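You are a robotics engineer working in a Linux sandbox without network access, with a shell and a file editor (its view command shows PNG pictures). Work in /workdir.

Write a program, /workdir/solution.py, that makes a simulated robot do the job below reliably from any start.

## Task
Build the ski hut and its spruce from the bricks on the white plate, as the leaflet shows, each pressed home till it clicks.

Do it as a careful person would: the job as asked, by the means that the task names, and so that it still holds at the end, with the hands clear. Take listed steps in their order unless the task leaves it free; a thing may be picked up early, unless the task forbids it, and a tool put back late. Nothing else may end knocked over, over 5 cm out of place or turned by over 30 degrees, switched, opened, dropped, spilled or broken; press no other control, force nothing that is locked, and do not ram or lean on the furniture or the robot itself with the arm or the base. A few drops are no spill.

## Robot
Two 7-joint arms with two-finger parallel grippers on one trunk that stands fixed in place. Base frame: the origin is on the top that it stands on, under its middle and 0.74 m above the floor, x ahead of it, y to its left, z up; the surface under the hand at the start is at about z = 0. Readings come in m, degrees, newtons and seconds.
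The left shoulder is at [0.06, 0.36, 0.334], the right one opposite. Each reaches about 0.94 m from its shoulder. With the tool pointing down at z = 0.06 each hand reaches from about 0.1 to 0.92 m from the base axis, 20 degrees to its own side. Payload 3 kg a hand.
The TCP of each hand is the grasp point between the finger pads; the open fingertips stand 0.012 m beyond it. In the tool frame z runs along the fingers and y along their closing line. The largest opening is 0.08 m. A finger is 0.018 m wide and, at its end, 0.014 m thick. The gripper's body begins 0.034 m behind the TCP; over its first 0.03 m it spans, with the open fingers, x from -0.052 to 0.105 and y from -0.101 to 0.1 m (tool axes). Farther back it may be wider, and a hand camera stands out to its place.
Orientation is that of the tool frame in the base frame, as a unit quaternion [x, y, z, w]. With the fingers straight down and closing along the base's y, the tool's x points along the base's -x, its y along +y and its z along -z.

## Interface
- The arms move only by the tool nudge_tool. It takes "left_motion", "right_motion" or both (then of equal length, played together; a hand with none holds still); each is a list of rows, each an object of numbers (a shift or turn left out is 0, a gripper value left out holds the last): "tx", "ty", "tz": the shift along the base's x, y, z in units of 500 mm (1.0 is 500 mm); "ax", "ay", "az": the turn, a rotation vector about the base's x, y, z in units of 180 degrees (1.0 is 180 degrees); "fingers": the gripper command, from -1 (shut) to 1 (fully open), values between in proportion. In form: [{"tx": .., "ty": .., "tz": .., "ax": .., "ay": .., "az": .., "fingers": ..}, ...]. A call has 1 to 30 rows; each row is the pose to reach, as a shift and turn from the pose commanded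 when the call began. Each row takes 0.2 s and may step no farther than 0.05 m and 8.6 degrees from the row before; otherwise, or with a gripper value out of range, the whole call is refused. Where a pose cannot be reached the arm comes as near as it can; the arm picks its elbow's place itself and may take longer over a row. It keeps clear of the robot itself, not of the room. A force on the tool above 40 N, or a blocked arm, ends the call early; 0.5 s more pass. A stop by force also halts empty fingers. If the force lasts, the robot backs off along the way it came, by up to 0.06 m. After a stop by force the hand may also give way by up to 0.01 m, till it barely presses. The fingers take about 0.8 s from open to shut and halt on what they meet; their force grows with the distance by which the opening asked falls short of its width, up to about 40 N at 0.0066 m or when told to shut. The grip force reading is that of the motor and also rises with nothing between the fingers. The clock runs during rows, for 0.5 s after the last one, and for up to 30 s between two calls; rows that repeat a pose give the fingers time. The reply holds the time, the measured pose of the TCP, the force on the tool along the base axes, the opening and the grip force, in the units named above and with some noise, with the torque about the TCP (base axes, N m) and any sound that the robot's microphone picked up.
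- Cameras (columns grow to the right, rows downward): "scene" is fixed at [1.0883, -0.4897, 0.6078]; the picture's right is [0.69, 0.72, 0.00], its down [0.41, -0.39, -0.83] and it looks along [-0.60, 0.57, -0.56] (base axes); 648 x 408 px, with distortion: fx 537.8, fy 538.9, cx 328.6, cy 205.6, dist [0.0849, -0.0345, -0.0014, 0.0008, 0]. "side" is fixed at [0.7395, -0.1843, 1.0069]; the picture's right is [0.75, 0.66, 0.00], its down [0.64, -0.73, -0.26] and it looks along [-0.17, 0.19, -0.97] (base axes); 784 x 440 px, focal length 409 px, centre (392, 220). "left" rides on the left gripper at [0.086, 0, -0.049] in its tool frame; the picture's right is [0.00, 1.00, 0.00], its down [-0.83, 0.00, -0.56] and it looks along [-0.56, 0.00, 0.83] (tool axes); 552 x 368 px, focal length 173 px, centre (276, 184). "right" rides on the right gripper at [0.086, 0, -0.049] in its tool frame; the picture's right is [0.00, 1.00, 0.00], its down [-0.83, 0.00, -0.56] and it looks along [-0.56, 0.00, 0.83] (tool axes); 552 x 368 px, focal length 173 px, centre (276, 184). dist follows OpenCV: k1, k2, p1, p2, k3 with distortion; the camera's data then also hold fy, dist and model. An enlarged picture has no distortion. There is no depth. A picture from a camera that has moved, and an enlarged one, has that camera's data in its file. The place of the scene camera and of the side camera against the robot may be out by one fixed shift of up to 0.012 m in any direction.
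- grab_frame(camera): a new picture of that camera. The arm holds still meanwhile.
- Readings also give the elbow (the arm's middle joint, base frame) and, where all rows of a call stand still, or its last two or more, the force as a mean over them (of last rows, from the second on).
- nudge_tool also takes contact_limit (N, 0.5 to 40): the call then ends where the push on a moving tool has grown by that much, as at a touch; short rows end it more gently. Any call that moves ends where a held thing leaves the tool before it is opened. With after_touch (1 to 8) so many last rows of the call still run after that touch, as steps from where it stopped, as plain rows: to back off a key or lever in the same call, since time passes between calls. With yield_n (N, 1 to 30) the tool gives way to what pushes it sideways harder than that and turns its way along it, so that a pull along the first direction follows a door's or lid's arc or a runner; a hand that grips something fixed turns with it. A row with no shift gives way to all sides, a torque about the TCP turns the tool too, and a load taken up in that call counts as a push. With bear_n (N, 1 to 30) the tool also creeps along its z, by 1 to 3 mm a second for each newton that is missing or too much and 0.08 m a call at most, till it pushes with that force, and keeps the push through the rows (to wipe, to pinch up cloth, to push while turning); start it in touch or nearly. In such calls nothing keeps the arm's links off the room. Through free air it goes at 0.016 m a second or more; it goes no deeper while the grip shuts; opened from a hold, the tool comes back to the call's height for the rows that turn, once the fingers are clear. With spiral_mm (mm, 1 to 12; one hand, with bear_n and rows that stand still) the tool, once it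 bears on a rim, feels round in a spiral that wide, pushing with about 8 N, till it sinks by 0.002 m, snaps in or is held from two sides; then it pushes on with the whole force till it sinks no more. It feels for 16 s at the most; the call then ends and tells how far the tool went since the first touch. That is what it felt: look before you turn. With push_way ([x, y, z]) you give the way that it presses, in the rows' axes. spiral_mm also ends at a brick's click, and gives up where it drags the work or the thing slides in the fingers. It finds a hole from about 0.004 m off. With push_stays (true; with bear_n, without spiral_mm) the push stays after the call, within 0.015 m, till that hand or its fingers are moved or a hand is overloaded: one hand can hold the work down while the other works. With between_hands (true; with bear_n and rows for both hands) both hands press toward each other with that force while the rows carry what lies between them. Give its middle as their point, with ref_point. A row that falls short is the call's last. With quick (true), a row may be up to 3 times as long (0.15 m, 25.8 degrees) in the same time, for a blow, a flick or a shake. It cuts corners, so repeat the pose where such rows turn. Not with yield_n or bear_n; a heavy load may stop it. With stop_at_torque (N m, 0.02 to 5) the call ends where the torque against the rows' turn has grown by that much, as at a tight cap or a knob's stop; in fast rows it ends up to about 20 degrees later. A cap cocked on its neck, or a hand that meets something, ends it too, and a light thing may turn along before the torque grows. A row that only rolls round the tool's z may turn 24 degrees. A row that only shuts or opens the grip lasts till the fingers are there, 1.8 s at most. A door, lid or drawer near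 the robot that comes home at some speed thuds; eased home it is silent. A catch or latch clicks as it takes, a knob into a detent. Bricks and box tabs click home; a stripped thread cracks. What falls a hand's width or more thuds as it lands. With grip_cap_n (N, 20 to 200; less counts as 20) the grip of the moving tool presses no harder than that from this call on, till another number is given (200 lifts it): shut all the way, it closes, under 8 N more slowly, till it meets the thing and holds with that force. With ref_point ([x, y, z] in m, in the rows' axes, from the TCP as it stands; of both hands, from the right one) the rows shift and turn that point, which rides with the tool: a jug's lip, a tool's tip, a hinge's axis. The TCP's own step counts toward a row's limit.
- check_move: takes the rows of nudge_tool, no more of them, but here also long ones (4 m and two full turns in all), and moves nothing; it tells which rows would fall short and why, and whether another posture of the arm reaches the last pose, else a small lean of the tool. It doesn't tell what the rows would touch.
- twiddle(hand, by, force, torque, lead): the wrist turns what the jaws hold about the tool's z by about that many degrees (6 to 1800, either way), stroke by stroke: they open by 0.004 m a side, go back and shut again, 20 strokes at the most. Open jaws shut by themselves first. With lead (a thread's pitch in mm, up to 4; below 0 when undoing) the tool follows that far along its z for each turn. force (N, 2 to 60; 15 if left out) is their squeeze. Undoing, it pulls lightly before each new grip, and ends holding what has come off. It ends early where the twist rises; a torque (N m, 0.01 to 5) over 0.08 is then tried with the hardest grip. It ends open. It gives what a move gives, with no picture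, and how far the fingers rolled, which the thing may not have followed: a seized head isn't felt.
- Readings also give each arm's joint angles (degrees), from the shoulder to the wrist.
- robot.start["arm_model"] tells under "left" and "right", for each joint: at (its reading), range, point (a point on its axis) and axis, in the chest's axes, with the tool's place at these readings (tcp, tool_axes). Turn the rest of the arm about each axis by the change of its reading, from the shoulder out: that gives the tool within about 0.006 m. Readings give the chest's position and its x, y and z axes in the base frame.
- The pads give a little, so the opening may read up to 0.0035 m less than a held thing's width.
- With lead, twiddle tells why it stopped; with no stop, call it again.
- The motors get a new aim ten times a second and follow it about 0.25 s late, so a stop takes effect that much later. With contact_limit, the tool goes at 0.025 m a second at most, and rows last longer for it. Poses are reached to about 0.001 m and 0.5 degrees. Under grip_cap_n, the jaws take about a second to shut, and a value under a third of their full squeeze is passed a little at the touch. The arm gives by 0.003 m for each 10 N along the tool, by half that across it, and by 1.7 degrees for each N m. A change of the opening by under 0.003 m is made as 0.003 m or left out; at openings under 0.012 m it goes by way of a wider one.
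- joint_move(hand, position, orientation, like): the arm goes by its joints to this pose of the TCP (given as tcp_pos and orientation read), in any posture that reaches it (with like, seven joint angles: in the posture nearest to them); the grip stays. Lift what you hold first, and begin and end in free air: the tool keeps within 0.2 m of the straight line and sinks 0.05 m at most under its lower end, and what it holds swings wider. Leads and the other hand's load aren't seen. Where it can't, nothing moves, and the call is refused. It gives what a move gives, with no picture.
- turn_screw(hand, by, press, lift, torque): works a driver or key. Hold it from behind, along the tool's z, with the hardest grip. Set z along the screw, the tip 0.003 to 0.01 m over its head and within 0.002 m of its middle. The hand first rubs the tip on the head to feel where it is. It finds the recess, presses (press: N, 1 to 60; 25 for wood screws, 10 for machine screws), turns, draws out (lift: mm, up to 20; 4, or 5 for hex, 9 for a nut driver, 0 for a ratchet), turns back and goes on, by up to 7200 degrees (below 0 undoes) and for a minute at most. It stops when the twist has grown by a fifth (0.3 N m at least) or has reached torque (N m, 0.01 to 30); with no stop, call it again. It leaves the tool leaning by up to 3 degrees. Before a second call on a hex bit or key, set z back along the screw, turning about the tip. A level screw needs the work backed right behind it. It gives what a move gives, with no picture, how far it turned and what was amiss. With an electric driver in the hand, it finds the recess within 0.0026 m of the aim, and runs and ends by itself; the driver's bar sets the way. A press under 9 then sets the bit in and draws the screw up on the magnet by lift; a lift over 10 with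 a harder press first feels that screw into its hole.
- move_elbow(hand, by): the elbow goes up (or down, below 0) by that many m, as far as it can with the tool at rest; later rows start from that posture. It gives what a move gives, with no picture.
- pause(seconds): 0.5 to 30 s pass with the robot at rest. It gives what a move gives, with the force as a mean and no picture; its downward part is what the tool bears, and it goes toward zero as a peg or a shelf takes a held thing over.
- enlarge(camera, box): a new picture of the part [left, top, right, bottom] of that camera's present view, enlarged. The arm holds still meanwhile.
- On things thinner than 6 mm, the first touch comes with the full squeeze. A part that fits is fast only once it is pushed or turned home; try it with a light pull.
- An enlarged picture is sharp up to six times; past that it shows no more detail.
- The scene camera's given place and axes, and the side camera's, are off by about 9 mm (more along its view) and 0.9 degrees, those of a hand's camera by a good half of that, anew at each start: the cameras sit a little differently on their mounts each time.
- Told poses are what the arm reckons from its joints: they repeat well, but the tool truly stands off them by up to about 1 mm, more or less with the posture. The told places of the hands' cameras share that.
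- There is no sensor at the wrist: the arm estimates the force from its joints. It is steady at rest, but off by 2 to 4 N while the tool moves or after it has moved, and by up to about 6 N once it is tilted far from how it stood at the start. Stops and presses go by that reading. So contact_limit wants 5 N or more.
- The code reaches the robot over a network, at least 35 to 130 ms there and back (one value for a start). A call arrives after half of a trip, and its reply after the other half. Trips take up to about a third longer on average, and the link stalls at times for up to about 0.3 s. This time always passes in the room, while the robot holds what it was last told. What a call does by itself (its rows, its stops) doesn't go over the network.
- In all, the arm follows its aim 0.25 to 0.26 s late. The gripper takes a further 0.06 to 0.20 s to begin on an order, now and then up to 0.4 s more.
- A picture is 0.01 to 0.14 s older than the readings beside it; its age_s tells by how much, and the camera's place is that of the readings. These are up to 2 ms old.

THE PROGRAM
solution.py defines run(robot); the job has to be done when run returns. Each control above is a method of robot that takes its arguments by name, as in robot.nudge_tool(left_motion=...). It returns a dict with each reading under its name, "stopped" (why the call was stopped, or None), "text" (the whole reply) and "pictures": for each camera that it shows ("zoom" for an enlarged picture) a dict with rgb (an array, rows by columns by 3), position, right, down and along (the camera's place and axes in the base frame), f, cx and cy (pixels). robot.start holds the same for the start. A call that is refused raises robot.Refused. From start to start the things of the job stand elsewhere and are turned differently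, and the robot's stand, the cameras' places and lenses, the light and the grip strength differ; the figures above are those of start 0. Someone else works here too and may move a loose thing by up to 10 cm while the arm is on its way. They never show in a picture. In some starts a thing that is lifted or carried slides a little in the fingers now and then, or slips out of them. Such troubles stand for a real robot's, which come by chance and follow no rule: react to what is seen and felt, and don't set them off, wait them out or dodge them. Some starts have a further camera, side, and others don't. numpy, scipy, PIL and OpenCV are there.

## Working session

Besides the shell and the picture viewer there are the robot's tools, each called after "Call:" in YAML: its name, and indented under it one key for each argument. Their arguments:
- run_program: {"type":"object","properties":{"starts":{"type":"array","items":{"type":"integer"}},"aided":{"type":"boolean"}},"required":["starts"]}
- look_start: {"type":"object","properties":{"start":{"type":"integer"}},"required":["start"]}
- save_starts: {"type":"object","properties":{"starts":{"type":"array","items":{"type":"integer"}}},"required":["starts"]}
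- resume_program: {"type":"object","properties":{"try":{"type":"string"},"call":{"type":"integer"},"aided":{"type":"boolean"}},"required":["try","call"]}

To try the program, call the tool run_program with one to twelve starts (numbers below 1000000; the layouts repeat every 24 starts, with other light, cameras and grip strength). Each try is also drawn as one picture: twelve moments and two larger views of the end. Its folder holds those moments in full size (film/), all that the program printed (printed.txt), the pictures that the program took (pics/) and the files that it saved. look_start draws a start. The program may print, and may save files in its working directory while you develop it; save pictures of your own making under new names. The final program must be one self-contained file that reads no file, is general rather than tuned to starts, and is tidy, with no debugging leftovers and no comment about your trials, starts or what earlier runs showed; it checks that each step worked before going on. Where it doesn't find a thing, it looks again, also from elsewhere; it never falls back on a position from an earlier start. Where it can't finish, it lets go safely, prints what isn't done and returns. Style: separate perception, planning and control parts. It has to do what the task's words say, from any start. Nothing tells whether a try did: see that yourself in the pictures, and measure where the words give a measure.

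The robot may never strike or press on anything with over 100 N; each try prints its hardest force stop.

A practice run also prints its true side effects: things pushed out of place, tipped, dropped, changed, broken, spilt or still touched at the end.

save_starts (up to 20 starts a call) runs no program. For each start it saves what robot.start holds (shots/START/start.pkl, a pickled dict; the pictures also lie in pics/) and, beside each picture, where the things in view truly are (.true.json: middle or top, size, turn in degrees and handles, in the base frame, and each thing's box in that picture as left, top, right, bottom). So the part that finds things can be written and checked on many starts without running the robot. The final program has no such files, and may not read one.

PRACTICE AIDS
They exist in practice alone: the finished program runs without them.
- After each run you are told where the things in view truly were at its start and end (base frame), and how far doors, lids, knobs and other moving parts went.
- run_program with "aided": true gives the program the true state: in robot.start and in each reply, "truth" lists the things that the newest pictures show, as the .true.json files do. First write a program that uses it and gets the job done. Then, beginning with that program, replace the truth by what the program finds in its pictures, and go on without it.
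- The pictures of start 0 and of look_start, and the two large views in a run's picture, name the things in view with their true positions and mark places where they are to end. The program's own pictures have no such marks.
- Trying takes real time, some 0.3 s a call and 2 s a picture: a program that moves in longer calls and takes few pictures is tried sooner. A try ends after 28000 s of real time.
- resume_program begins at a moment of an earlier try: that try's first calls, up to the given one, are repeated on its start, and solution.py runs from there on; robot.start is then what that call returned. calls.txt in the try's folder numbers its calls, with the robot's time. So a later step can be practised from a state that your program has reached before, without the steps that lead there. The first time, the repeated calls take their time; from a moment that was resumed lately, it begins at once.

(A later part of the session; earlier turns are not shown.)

```bash
cd /workdir && ls && wc -l src/*.py
```

```text
build.sh
dev.py
dev_log.py
dv.py
e1.py
ed.py
exp_a.py
exp_common.py
exp_tail.py
geo.py
lib0.py
mont.py
nt.sh
pics
resume.py
runs
shots
solution.py
src
start0
t_blob.py
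t_cal.py
t_cases.py
t_chk.py
t_chk2.py
t_chk3.py
t_chk4.py
t_dbg.py
t_dbg2.py
t_dims.py
t_fp.py
t_hard.py
t_hard2.py
t_map.py
t_miss.py
t_ov.py
t_plan.py
t_press.py
t_right.py
t_room.py
t_stray.py
t_tilt.py
t_truth.py
tr.py
v
   131 src/a_head.py
   204 src/b_parts.py
   288 src/c1_view.py
   124 src/c2_room.py
   268 src/c3_bricks.py
   142 src/d_kin.py
   457 src/e_plan.py
   111 src/f_site.py
   159 src/g_arm.py
   225 src/h_job.py
   269 src/i_build.py
   113 src/j_run.py
  2491 total
```

```bash
cd /workdir && cat src/e_plan.py
```

```text
# ======================================================================================
# Planning: clearance and paths
# ======================================================================================

ROW_SHIFT, ROW_TURN = 0.04, 7.5 * DEG       # the longest step of one row
TRAVEL_HEIGHTS = (0.07, 0.11, 0.16, 0.24, 0.34)
KEEP_OFF = 0.098                            # the robot brings no hand nearer than this to the axis of an arm's foot
SQUEEZE = 3 * MM                            # how much of the safety margins may be given up in a tight place


def fixtures(chains):
    """The camera mast and the feet of the arms."""
    blocks = [Post.between((-0.062, -0.042, 0), (0.022, 0.042, 0.08)),
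              Box.between((-0.13, -0.03, 0), (0.0, 0.03, 0.09)),
              Box.between((-0.11, -0.025, 0), (-0.01, 0.025, 1.2))]
    for chain in chains:
        foot = flat_pose(*chain.shoulder[:2], 0)
        blocks += [Box.between((-0.155, -0.096, 0), (0.0, 0.096, 0.025), foot),
                   Box.between((-0.155, -0.075, 0), (-0.01, 0.075, 0.14), foot)]
        blocks += [Post.between((-r, -r, 0), (r, r, top), foot) for r, top in ((0.072, 0.04), (0.066, 0.1), (0.059, 0.25))]
    return blocks


class Surroundings:
    """What one arm has to keep clear of: the table, big blocks, the other arm and bricks."""

    def __init__(self, chain, blocks, other_arm, bricks):
        self.chain, self.blocks, self.other_arm = chain, blocks, other_arm
        tops = [apply(brick.pose, brick.shape.crown) if lean_of(brick.pose) < 8 * DEG else brick.skin for brick in bricks]
        self.crowns = np.concatenate([np.zeros((0, 3)), *tops])

    def room(self, tools, joints, opening, load=None):
        """The least room beyond the safety margins at any of these poses; `load` is a brick in the tool frame."""
        chain, fingers = self.chain, finger_blocks(opening) + ([load.bulk] if load else [])
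        tips = np.concatenate([block.corners() for block in fingers])
        body, tips = (np.einsum("nab,kb->nka", tools[:, :3, :3], p) + tools[:, None, :3, 3]
                      for p in (HAND_POINTS, tips))
        hand, balls = np.concatenate([body, tips], 1), chain.balls(joints)
        moving, own = chain.ball_link >= 2, chain.ball_link <= 1
        over_table = min(body[..., 2].min(), (balls[..., 2] - chain.ball_radius)[:, moving].min())
        rooms = [math.inf if over_table > 5 * MM else -1]
        for block in self.blocks:
            if block.distance(tools[:, :3, 3]).min() < 0.2:
                rooms.append(block.distance(hand).min() - 7 * MM)
            rooms.append((block.distance(balls[:, moving]) - chain.ball_radius[moving]).min() - 5 * MM)
        centres, radii, axes = self.other_arm
        rooms.append((apart(balls, centres[None]) - radii - chain.ball_radius[:, None]).min() - 12 * MM)
        links = np.concatenate([balls[:, own], np.broadcast_to(centres, (len(tools), *centres.shape))], 1)
        links, radii = (links - tools[:, None, :3, 3]) @ tools[:, :3, :3], np.append(chain.ball_radius[own], radii)
        rooms += [(block.distance(links) - radii).min() - 18 * MM for block in HAND_BLOCKS + fingers]
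        off_axes = apart(body[..., :2], axes[None]).min() - KEEP_OFF
        rooms.append(max(off_axes, off_axes / 2))
        for tool, low_body, low_tip in zip(tools, body[..., 2].min(1), tips[..., 2].min(1)):
            away = np.linalg.norm(self.crowns[:, :2] - tool[:2, 3], axis=1)
            for blocks, low, span, margin in ((HAND_BLOCKS, low_body, 0.17, 5 * MM), (fingers, low_tip, 0.09, 0.6 * MM)):
                points = self.crowns[(away < span) & (self.crowns[:, 2] > low - 0.02)]
                if len(points):
                    points = apply(invert(tool), points)
                    rooms += [block.distance(points).min() - margin for block in blocks]
        return min(rooms)

    def allows(self, tools, opening, load=None, spare=0.0, seed=None):
        """Whether the arm can follow these poses, one after the other, and keep clear."""
        if not len(tools):
            return True
        joints, sound = self.chain.solve(tools, seed)
        smooth = len(tools) < 2 or np.abs(np.diff(joints, axis=0)).max() < 30 * DEG
        return bool(sound.all() and smooth and self.room(np.array(tools), joints, opening, load) >= spare)

    def swing(self, start, end):
        """The glide between two poses that turns the hand the way round which its last joint allows."""
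        (first, last), _ = self.chain.solve([start, end])
        turn = self.chain.sense * ((last[0] - last[6]) - (first[0] - first[6]))
        return glide(start, end, turn + wrapped(heading_of(end) - heading_of(start) - turn))

    def routes(self, start, end, opening, load=None, floor=0.0):
        """Yields ways from `start` to `end`, as legs of poses: up, across (above `floor` if it can be) and down."""
        def clear(leg, spare):
            inner = [tool for tool in leg if min(np.linalg.norm((tool - other)[:2, 3]) for other in (start, end)) > 0.07]
            return self.allows(leg, opening, load, -SQUEEZE) and self.allows(inner, opening, load, spare)

        def dislike(way):
            height, detour = way
            return height + 0.1 * detour + (height < floor)

        lowest = (max if load else min)(start[2, 3], end[2, 3])
        heights = {lowest, max(lowest, floor), *(height for height in TRAVEL_HEIGHTS if height > lowest + 0.02)}
        sidesteps = [(reach * math.cos(a), reach * math.sin(a), 0) for reach in (0.11, 0.22) for a in np.arange(8) * 45 * DEG]
        for height, detour in sorted(itertools.product(heights, (False, True)), key=dislike):
            a, b = (raised(tool, max(0, height - tool[2, 3])) for tool in (start, end))
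            up, down = glide(start, a), glide(b, end)
            if not (clear(up, 0) and clear(down, 0)):
                continue
            vias = [shifted(tool, step) for tool in (a, b) for step in sidesteps] if detour else [a]
            for via in sorted(vias, key=lambda via: gap(a, via)[0] + gap(via, b)[0]):
                across = self.swing(a, via), self.swing(via, b)
                if all(clear(leg, 8 * MM) for leg in sorted(across, key=len)):
                    yield [leg for leg in (up, *across, down) if leg]
                    break

    def connects(self, start, end, opening, load=None):
        return next(self.routes(start, end, opening, load), None) is not None


def apart(points, others):
    return np.linalg.norm(points[:, :, None] - others[:, None], axis=-1)


def wrapped(angle):
    return (angle + math.pi) % (2 * math.pi) - math.pi


def tool_pose(position, heading, tilt=0.0, roll=0.0):
    """Fingers down, turned to `heading`; a tilt above zero lifts the camera's side of the hand."""
    return pose(position, (0, 0, heading)) @ pose(rotvec=(roll, tilt, 0)) @ FINGERS_DOWN


def heading_of(tool):
    return math.atan2(-tool[0, 1], tool[1, 1])


def glide(start, end, turn=None):
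    """Poses a row apart from `start` (left out) to `end`, turning about the vertical by `turn`."""
    if max(gap(start, end)) < 1e-6:
        return []
    heading = heading_of(start)
    turn = wrapped(heading_of(end) - heading) if turn is None else turn
    first, last = (rotvec_of(flat_pose(0, 0, -heading_of(tool)) @ tool @ invert(FINGERS_DOWN)) for tool in (start, end))
    shift = end[:3, 3] - start[:3, 3]
    count = math.ceil(max(np.linalg.norm(shift) / ROW_SHIFT, math.hypot(turn, np.linalg.norm(last - first)) / ROW_TURN))
    return [pose(start[:3, 3] + t * shift, (0, 0, heading + t * turn)) @ pose(rotvec=first + t * (last - first)) @ FINGERS_DOWN
            for t in np.arange(1, count + 1) / count]


# ======================================================================================
# Planning: grasps and transfers
# ======================================================================================

PICK_RISE, SEAT_RISE = 0.06, 0.032          # how far from a loose brick, and above a seat, the hand waits and looks
PICK_SLACK, RELEASE_SLACK = 0.014, 0.005    # how much wider than the brick the fingers open
WIDEST = 0.08
SHALLOW_DEPTH = 8.5 * MM                    # how far the fingers reach down a brick that has neighbours at its seat
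TOUCH_GAP = 3 * MM                          # from how high over a brick the fingers feel their way down onto it
TILTS = np.array([0, 12, -12, 24, -22, 35]) * DEG
TURNS = np.array([0, 45, -45, 90, -90, 135, -135, 180]) * DEG
PINCH_TILTS = np.array([-25, -12, 0, 20, 35, 50]) * DEG


@dataclass(eq=False)
class Grasp:
    tool: np.ndarray        # the tool's pose in the brick's frame
    width: float            # nothing, or the widest opening, where the fingers only bear on top of the brick
    cost: float
    hover: float = 0.0      # how far above its seat the brick must be let go; 0 if the grip can press it home

    @property
    def grips(self):
        return 0 < self.width < WIDEST

    def opening(self, slack):
        return min(WIDEST, self.width + slack)


def square_grasp(shape, degrees, tilt, low, offset, hover=0.0):
    """Fingers that close along the brick's y turned by `degrees`, with their lowest edge `low` above its foot."""
    tool = tool_pose((offset, 0, low + TIP * math.cos(tilt) + 0.009 * abs(math.sin(tilt))), degrees * DEG, tilt)
    tool = shifted(tool, -0.6 * TIP * tool[:3, 2] * (1, 1, 0))
    width = np.ptp(shape.corners @ tool[:3, 1])
    return Grasp(tool, width, 0.04 * abs(tilt) / DEG + 0.5 * (width > 0.05) + 0.7 * (shape is LONG and offset != 0), hover)


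def square_grasps(shape):
    """Ways to hold an upright brick by two opposite walls, the plainest first."""
    grasps = []
    for degrees in range(0, 360, 30 if shape is ROUND else 180 if shape is SLOPE else 90):
        offsets = (-4.5 * MM,) if shape is SLOPE else (0, -0.014, 0.014) if shape is LONG and degrees % 180 == 0 else (0,)
        for offset in offsets:
            low = 1.5 * MM if shape is FLAT else STUD_HEIGHT + 3.5 * MM
            grasps += [square_grasp(shape, degrees, tilt, low, offset) for tilt in TILTS]
            if shape is not FLAT:
                grasps.append(square_grasp(shape, degrees, 0, shape.height - SHALLOW_DEPTH, offset,
                                           hover=STUD_HEIGHT + SHALLOW_DEPTH + 1.0 * MM))
    return sorted(grasps, key=lambda grasp: grasp.cost)


def touching_pose(point, heading, tilt):
    """The tool's pose with the lowest part of the shut fingers on the point."""
    return tool_pose(point, heading, tilt) @ pose((0.009 * np.sign(tilt), 0, -TIP))


def touch(brick, finger, heading, tilt, off_centre):
    """A way to bear on a brick's top, in its middle or toward its rim: with both fingers shut (0) or one open one (-1, 1)."""
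    top = brick.skin[brick.skin[:, 2] > brick.skin[:, 2].max() - 1.5 * MM]
    toward_hand = np.sign(tilt) * np.array([math.cos(heading), math.sin(heading), 0])
    point = top.mean(0) + np.clip(off_centre, 0, 0.6) * (top[(top @ toward_hand).argmax()] - top.mean(0))
    tool = touching_pose(point + (0, 0, TOUCH_GAP), heading, tilt) @ pose((0, finger * (WIDEST / 2 + 7 * MM), 0))
    return Grasp(invert(brick.pose) @ tool, abs(finger) * WIDEST, 0.01 * abs(tilt) / DEG + abs(off_centre))


def table_room(tool, opening):
    """By how much the hand is higher than it has to be to clear the table."""
    fingers = np.concatenate([block.corners() for block in finger_blocks(opening)])
    return min(apply(tool, HAND_POINTS)[:, 2].min() - 6 * MM, apply(tool, fingers)[:, 2].min() - 1.5 * MM)


def best_release(load, width):
    """How to let go of a held brick so that it comes to lie as nearly upright as it can.

    Gives the cost, and the brick's pose for a hand that is over the origin and heads along x.
    """
    tools = [tool_pose((0, 0, 0), 0, tilt * DEG) for tilt in range(0, 360, 5)]
    lifts = [-load.moved(tool).skin[:, 2].min() for tool in tools]
    heights = [apply(tool @ load.pose, load.shape.centre_of_mass)[2] + lift for tool, lift in zip(tools, lifts)]
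    leans = [lean_of(tool @ load.pose) for tool in tools]

    def lean_at_rest(k):
        lowest = min((k, k - 1, k + 1), key=lambda j: heights[j % len(tools)])
        return leans[k % len(tools)] if lowest == k else lean_at_rest(lowest)

    options = []
    for k in range(-5, 17):
        drop = max(0, -table_room(raised(tools[k], lifts[k]), width))
        cost = max(lean_at_rest(k - 2), lean_at_rest(k + 2)) + leans[k] + drop / 0.025
        options.append((cost, raised(tools[k], lifts[k] + drop) @ load.pose))
    return min(options, key=lambda option: option[0])


def pinches(brick):
    """Ways to hold a brick that lies any way up by two opposite walls; those that can turn it upright come first."""
    shape, grasps = brick.shape, []
    first = math.atan2(brick.pose[2, 1], brick.pose[2, 0]) if shape is ROUND else 0
    for angle in first + np.arange(0, 360, 30 if shape is ROUND else 90) * DEG:
        axis = np.array([math.cos(angle), math.sin(angle), 0])
        (x, y, z), width = brick.pose[:3, :3] @ axis, np.ptp(shape.corners @ axis)
        if abs(z) > math.sin(40 * DEG):
            continue
        upright = tool_pose(apply(brick.pose, shape.centre_of_mass - axis * (axis @ shape.centre_of_mass)), math.atan2(-x, y), 0, math.asin(z))
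        pads = grid((-5 * MM, 0, 5 * MM), (1.2 * MM - width / 2, width / 2 - 1.2 * MM), (-2 * MM, 3 * MM, 8 * MM))
        for tilt, (aside, up) in itertools.product(PINCH_TILTS, grid(np.arange(-12, 13, 4), np.arange(0, 21, 3)) * MM):
            tool = upright @ pose((aside, 0, -up), (0, tilt, 0))
            load = brick.moved(invert(tool))
            bearing = (load.depth_of(pads) > 0.8 * MM).reshape(3, 2, 3).all(1).mean()
            if bearing and table_room(tool, width + PICK_SLACK) > 0 and load.skin[:, 2].min() > -0.03:
                cost = best_release(load, width)[0] + 1.2 * (1 - bearing) + 15 * math.hypot(aside, up) + 1.5 * abs(z)
                grasps.append(Grasp(invert(load.pose), width, cost + 0.1 * abs(tilt) + 5 * width))
    return sorted(grasps, key=lambda grasp: grasp.cost)


GRASPS = {shape: square_grasps(shape) for shape in SHAPES}


@dataclass
class Hold:
    """One arm with one grasp at one place."""
    side: str
    grasp: Grasp
    frame: np.ndarray       # the brick's pose there
    at_seat: bool = False
    room: float = -math.inf
    cost: float = math.inf

    @property
    def tool(self):
        return self.frame @ self.grasp.tool

    @property
    def entry(self):
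        """Where the hand waits and looks before it goes in."""
        if self.at_seat:
            return raised(self.tool, SEAT_RISE + self.grasp.hover)
        return shifted(self.tool, PICK_RISE * unit((0, 0, 1) - self.tool[:3, 2]))

    def judged(self, around):
        """Works out the room and the cost; a hold that the arm can't get to keeps an endless cost."""
        chain, tool = around[self.side].chain, raised(self.tool, self.grasp.hover if self.at_seat else 0)
        if np.linalg.norm((tool[:3, 3] - 0.207 * tool[:3, 2] - chain.shoulder)[:2]) > 0.81:
            return self
        tools = np.array([tool, (tool + self.entry) / 2, self.entry])
        joints, sound = chain.solve(tools)
        to_limit = np.minimum(joints - chain.low, chain.high - joints).min()
        if sound.all() and to_limit > 8 * DEG:
            self.room = around[self.side].room(tools, joints, self.grasp.opening(RELEASE_SLACK if self.at_seat else PICK_SLACK))
            if self.room > (1.5 * MM if self.grasp.grips and not self.at_seat else 0):
                strain = max(0, 1 - to_limit / (30 * DEG)) + max(0, 1 - (joints[:, 3].min() - 36 * DEG) / (25 * DEG))
                self.cost = 0.5 * strain + 0.8 * max(0, 1 - self.room / (12 * MM))
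        return self


def feasible(holds):
    return [hold for hold in holds if hold.cost < math.inf]


@dataclass
class Transfer:
    brick: Brick
    take: Hold              # None where the brick already rests over its seat
    put: Hold
    seat: Brick = None      # None where the brick only comes to another place on the table


class Planner:
    """Chooses the arm, the grasp and, where one grasp can't do it, a place to set the brick down between."""

    def __init__(self, site):
        self.site, self.random = site, np.random.default_rng(0)
        self.failures = []      # holds that were tried in vain

    def bad_marks(self, hold):
        return sum(hold.side == other.side and np.all(np.less(gap(hold.tool, other.tool), (0.012, 10 * DEG)))
                   for other in self.failures)

    def untried_spots(self, without=None):
        spots = self.site.free_spots(without)
        for hold in self.failures:
            spots = spots[np.linalg.norm(spots - hold.frame[:2, 3], axis=1) > 0.04]
        return spots

    def seat_holds(self, seat, site):
        """The ways to bring a brick to its seat: with a grip that can press it home if there is one."""
        frame, screens, around = site.plate @ seat.pose, [brick.bulk for brick in site.assembly()], site.surroundings()
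        top = apply(raised(frame, 8 * MM), seat.shape.crown)
        for shallow in (False, True):
            holds = feasible(Hold(side, grasp, frame, at_seat=True).judged(around)
                             for side in around for grasp in GRASPS[seat.shape] if bool(grasp.hover) == shallow)
            for hold in holds:
                hidden = np.any([screen.hides(apply(hold.tool, CAMERA_PLACE), top) for screen in screens], 0).mean()
                hold.cost += hold.grasp.cost + 3 * hidden + 0.3 * (hold.side != site.working) + self.bad_marks(hold)
            if holds:
                return sorted(holds, key=lambda hold: hold.cost)
        return []

    def direct(self, brick, puts, around):
        """The ways to take the brick with one of the grasps that suit its seat, as (cost, take, put)."""
        ways = []
        for put in puts:
            if len(ways) > 3 and put.cost > min(way[0] for way in ways):
                break
            for take in feasible(Hold(put.side, put.grasp, frame).judged(around) for frame in brick.shape.alike(brick.pose)):
                distance, turn = gap(take.frame, put.frame)
                if self.bad_marks(take) < 2:
                    ways.append((put.cost + take.cost + distance + 0.1 * turn + self.bad_marks(take), take, put))
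        return sorted(ways, key=lambda way: way[0])

    def approachable(self, take, around):
        return around[take.side].connects(self.site.rest_pose(take.side), take.entry, take.grasp.opening(PICK_SLACK))

    def passable(self, transfer, around):
        take, put = transfer.take, transfer.put
        load = transfer.brick.moved(invert(take.tool))
        return around[take.side].connects(take.entry, put.entry, take.grasp.width, load) and self.approachable(take, around)

    def relay(self, brick, puts, around):
        """A transfer to a free spot from which one of the `puts` can take the brick on."""
        takes = feasible(Hold(side, grasp, brick.pose).judged(around)
                         for side in around for grasp in GRASPS[brick.shape] if not grasp.hover)
        takes = sorted((take for take in takes if self.bad_marks(take) < 2),
                       key=lambda take: take.cost + take.grasp.cost + self.bad_marks(take))
        spots = self.untried_spots(brick)
        detour = sum(weight * np.linalg.norm(spots - frame[:2, 3], axis=1) for weight, frame in ((1, brick.pose), (1.5, self.site.plate)))
        takes, tries = takes[:5], 0
        for spot, turn in itertools.product(spots[np.argsort(detour)][:60], TURNS):
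            there = Brick(brick.shape, brick.colour, flat_pose(*spot, yaw_of(brick.pose) + turn))
            for take in takes:
                put = Hold(take.side, take.grasp, there.pose).judged(around)
                if put.cost < 0.4:
                    if any(onward.cost < 0.4 for _, onward, _ in self.direct(there, puts[:6], around)):
                        if self.passable(Transfer(brick, take, put), around):
                            return Transfer(brick, take, put)
                        takes = takes[1:] + takes[:1]
                        tries += 1
                    break
            if tries > 8:
                break
        return None

    def touches(self, brick, around):
        """Yields ways to bear on a brick that the hand can get to; where room is short, the most promising are varied."""
        for fingers in ((0,), (-1, 1)):
            ways = list(itertools.product(around, fingers, np.arange(0, 360, 15) * DEG, np.array([0, 25, -25, 42, 55]) * DEG, [0]))
            for spread in (1, 0.6, 0.4, 0.3, 0):
                holds = [Hold(side, touch(brick, *way), brick.pose).judged(around) for side, *way in ways]
                takes = sorted(feasible(holds), key=lambda take: take.cost + take.grasp.cost)
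                yield from (take for take in takes[:12] if not self.bad_marks(take) and self.approachable(take, around))
                best = [ways[k] for k in np.argsort([-hold.room for hold in holds])[:10]]
                ways = [(*way[:2], *self.random.normal(way[2:], spread * np.array([7 * DEG, 7 * DEG, 0.4]))) for way in best * 20]

    def slide(self, brick, _, around):
        """A transfer that draws a brick which can't be gripped over the table, to where there is more room."""
        takes = list(itertools.islice(self.touches(brick, around), 6))
        for end, take in itertools.product(self.site.slide_ends(brick)[:60], takes):
            put = Hold(take.side, take.grasp, end).judged(around)
            if put.cost < math.inf and around[take.side].allows(glide(take.tool, put.tool), take.grasp.width, spare=-1 * MM):
                return Transfer(brick, take, put)
        return None

    def way_to_set_down(self, side, tool, load, without=None):
        """A hold on a handy free spot where the arm can leave the brick that it has at `tool`, or None."""
        around, spots = self.site.surroundings(without), self.untried_spots(without)
        grasp = Grasp(invert(load.pose), np.ptp(apply(load.pose, load.shape.corners)[:, 1]), 0)
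        _, release = best_release(load, grasp.width)
        spots = spots[np.argsort(self.site.awkwardness(spots, without) + 2 * np.linalg.norm(spots - tool[:2, 3], axis=1))]
        puts = (Hold(side, grasp, flat_pose(*spot, heading_of(tool) + turn) @ release).judged(around)
                for spot, turn in itertools.product(spots[:150], TURNS))
        puts = itertools.islice((put for put in puts if put.cost < 0.5), 12)
        return next((put for put in puts if around[side].connects(tool, put.entry, grasp.width, load)), None)

    def righting(self, brick, _, around):
        """A transfer that takes a fallen brick to a free spot and turns it toward upright on the way."""
        takes = (Hold(side, grasp, brick.pose).judged(around) for grasp in pinches(brick) for side in around)
        takes = feasible(itertools.islice((take for take in takes if take.cost < math.inf and self.bad_marks(take) < 2), 40))
        for take in sorted(takes, key=lambda take: take.grasp.cost + 0.5 * take.cost + self.bad_marks(take))[:8]:
            put = self.approachable(take, around) and self.way_to_set_down(take.side, take.entry, brick.moved(invert(take.tool)), brick)
            if put:
                return Transfer(brick, take, put)
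        return None

    def clearing(self, brick, seats):
        """A transfer that deals with a brick which lies on the assembly: it goes home if it is over its seat, else away."""
        site = copy.copy(self.site)
        site.loose = [other for other in site.loose if other is not brick]
        for seat in seats:
            if site.is_over(brick, seat):
                for put in self.seat_holds(seat, site)[:1]:
                    return Transfer(brick, None, put, seat)
        return self.righting(brick, None, site.surroundings()) or self.slide(brick, None, site.surroundings())

    def next_transfer(self, seats):
        """The next transfer that brings one of these seats nearer to being filled, or None."""
        site, options, errands = self.site, [], []
        transfer = next(filter(None, (self.clearing(brick, seats) for brick in site.loose if site.touches_assembly(brick))), None)
        if transfer:
            return transfer
        for seat in seats:
            puts = self.seat_holds(seat, site)
            for brick in (brick for brick in site.loose if puts and brick.like(seat)):
                around = site.surroundings(without=brick)
                if brick.stands:
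                    options += [(cost, Transfer(brick, take, put, seat), around) for cost, take, put in self.direct(brick, puts, around)]
                errands.append((brick, puts, around))
        for _, transfer, around in sorted(options, key=lambda option: option[0])[:6]:
            if self.passable(transfer, around):
                return transfer
        means = [(self.relay if errand[0].stands else self.righting, errand) for errand in errands]
        means += [(self.slide, errand) for errand in errands]
        return next(filter(None, (plan(*errand) for plan, errand in means)), None)

    def trouble_with(self, plate):
        """How hard the open seats would be to fill with the plate in this pose."""
        site, total = copy.copy(self.site), 0.0
        site.plate, site.loose, site.working = plate, [], None
        for seat in self.site.open_seats():
            holds = self.seat_holds(seat, site)
            total += holds[0].cost + 3 * bool(holds[0].grasp.hover) if holds else 100
            site.built = site.built + [seat]
        return total
```

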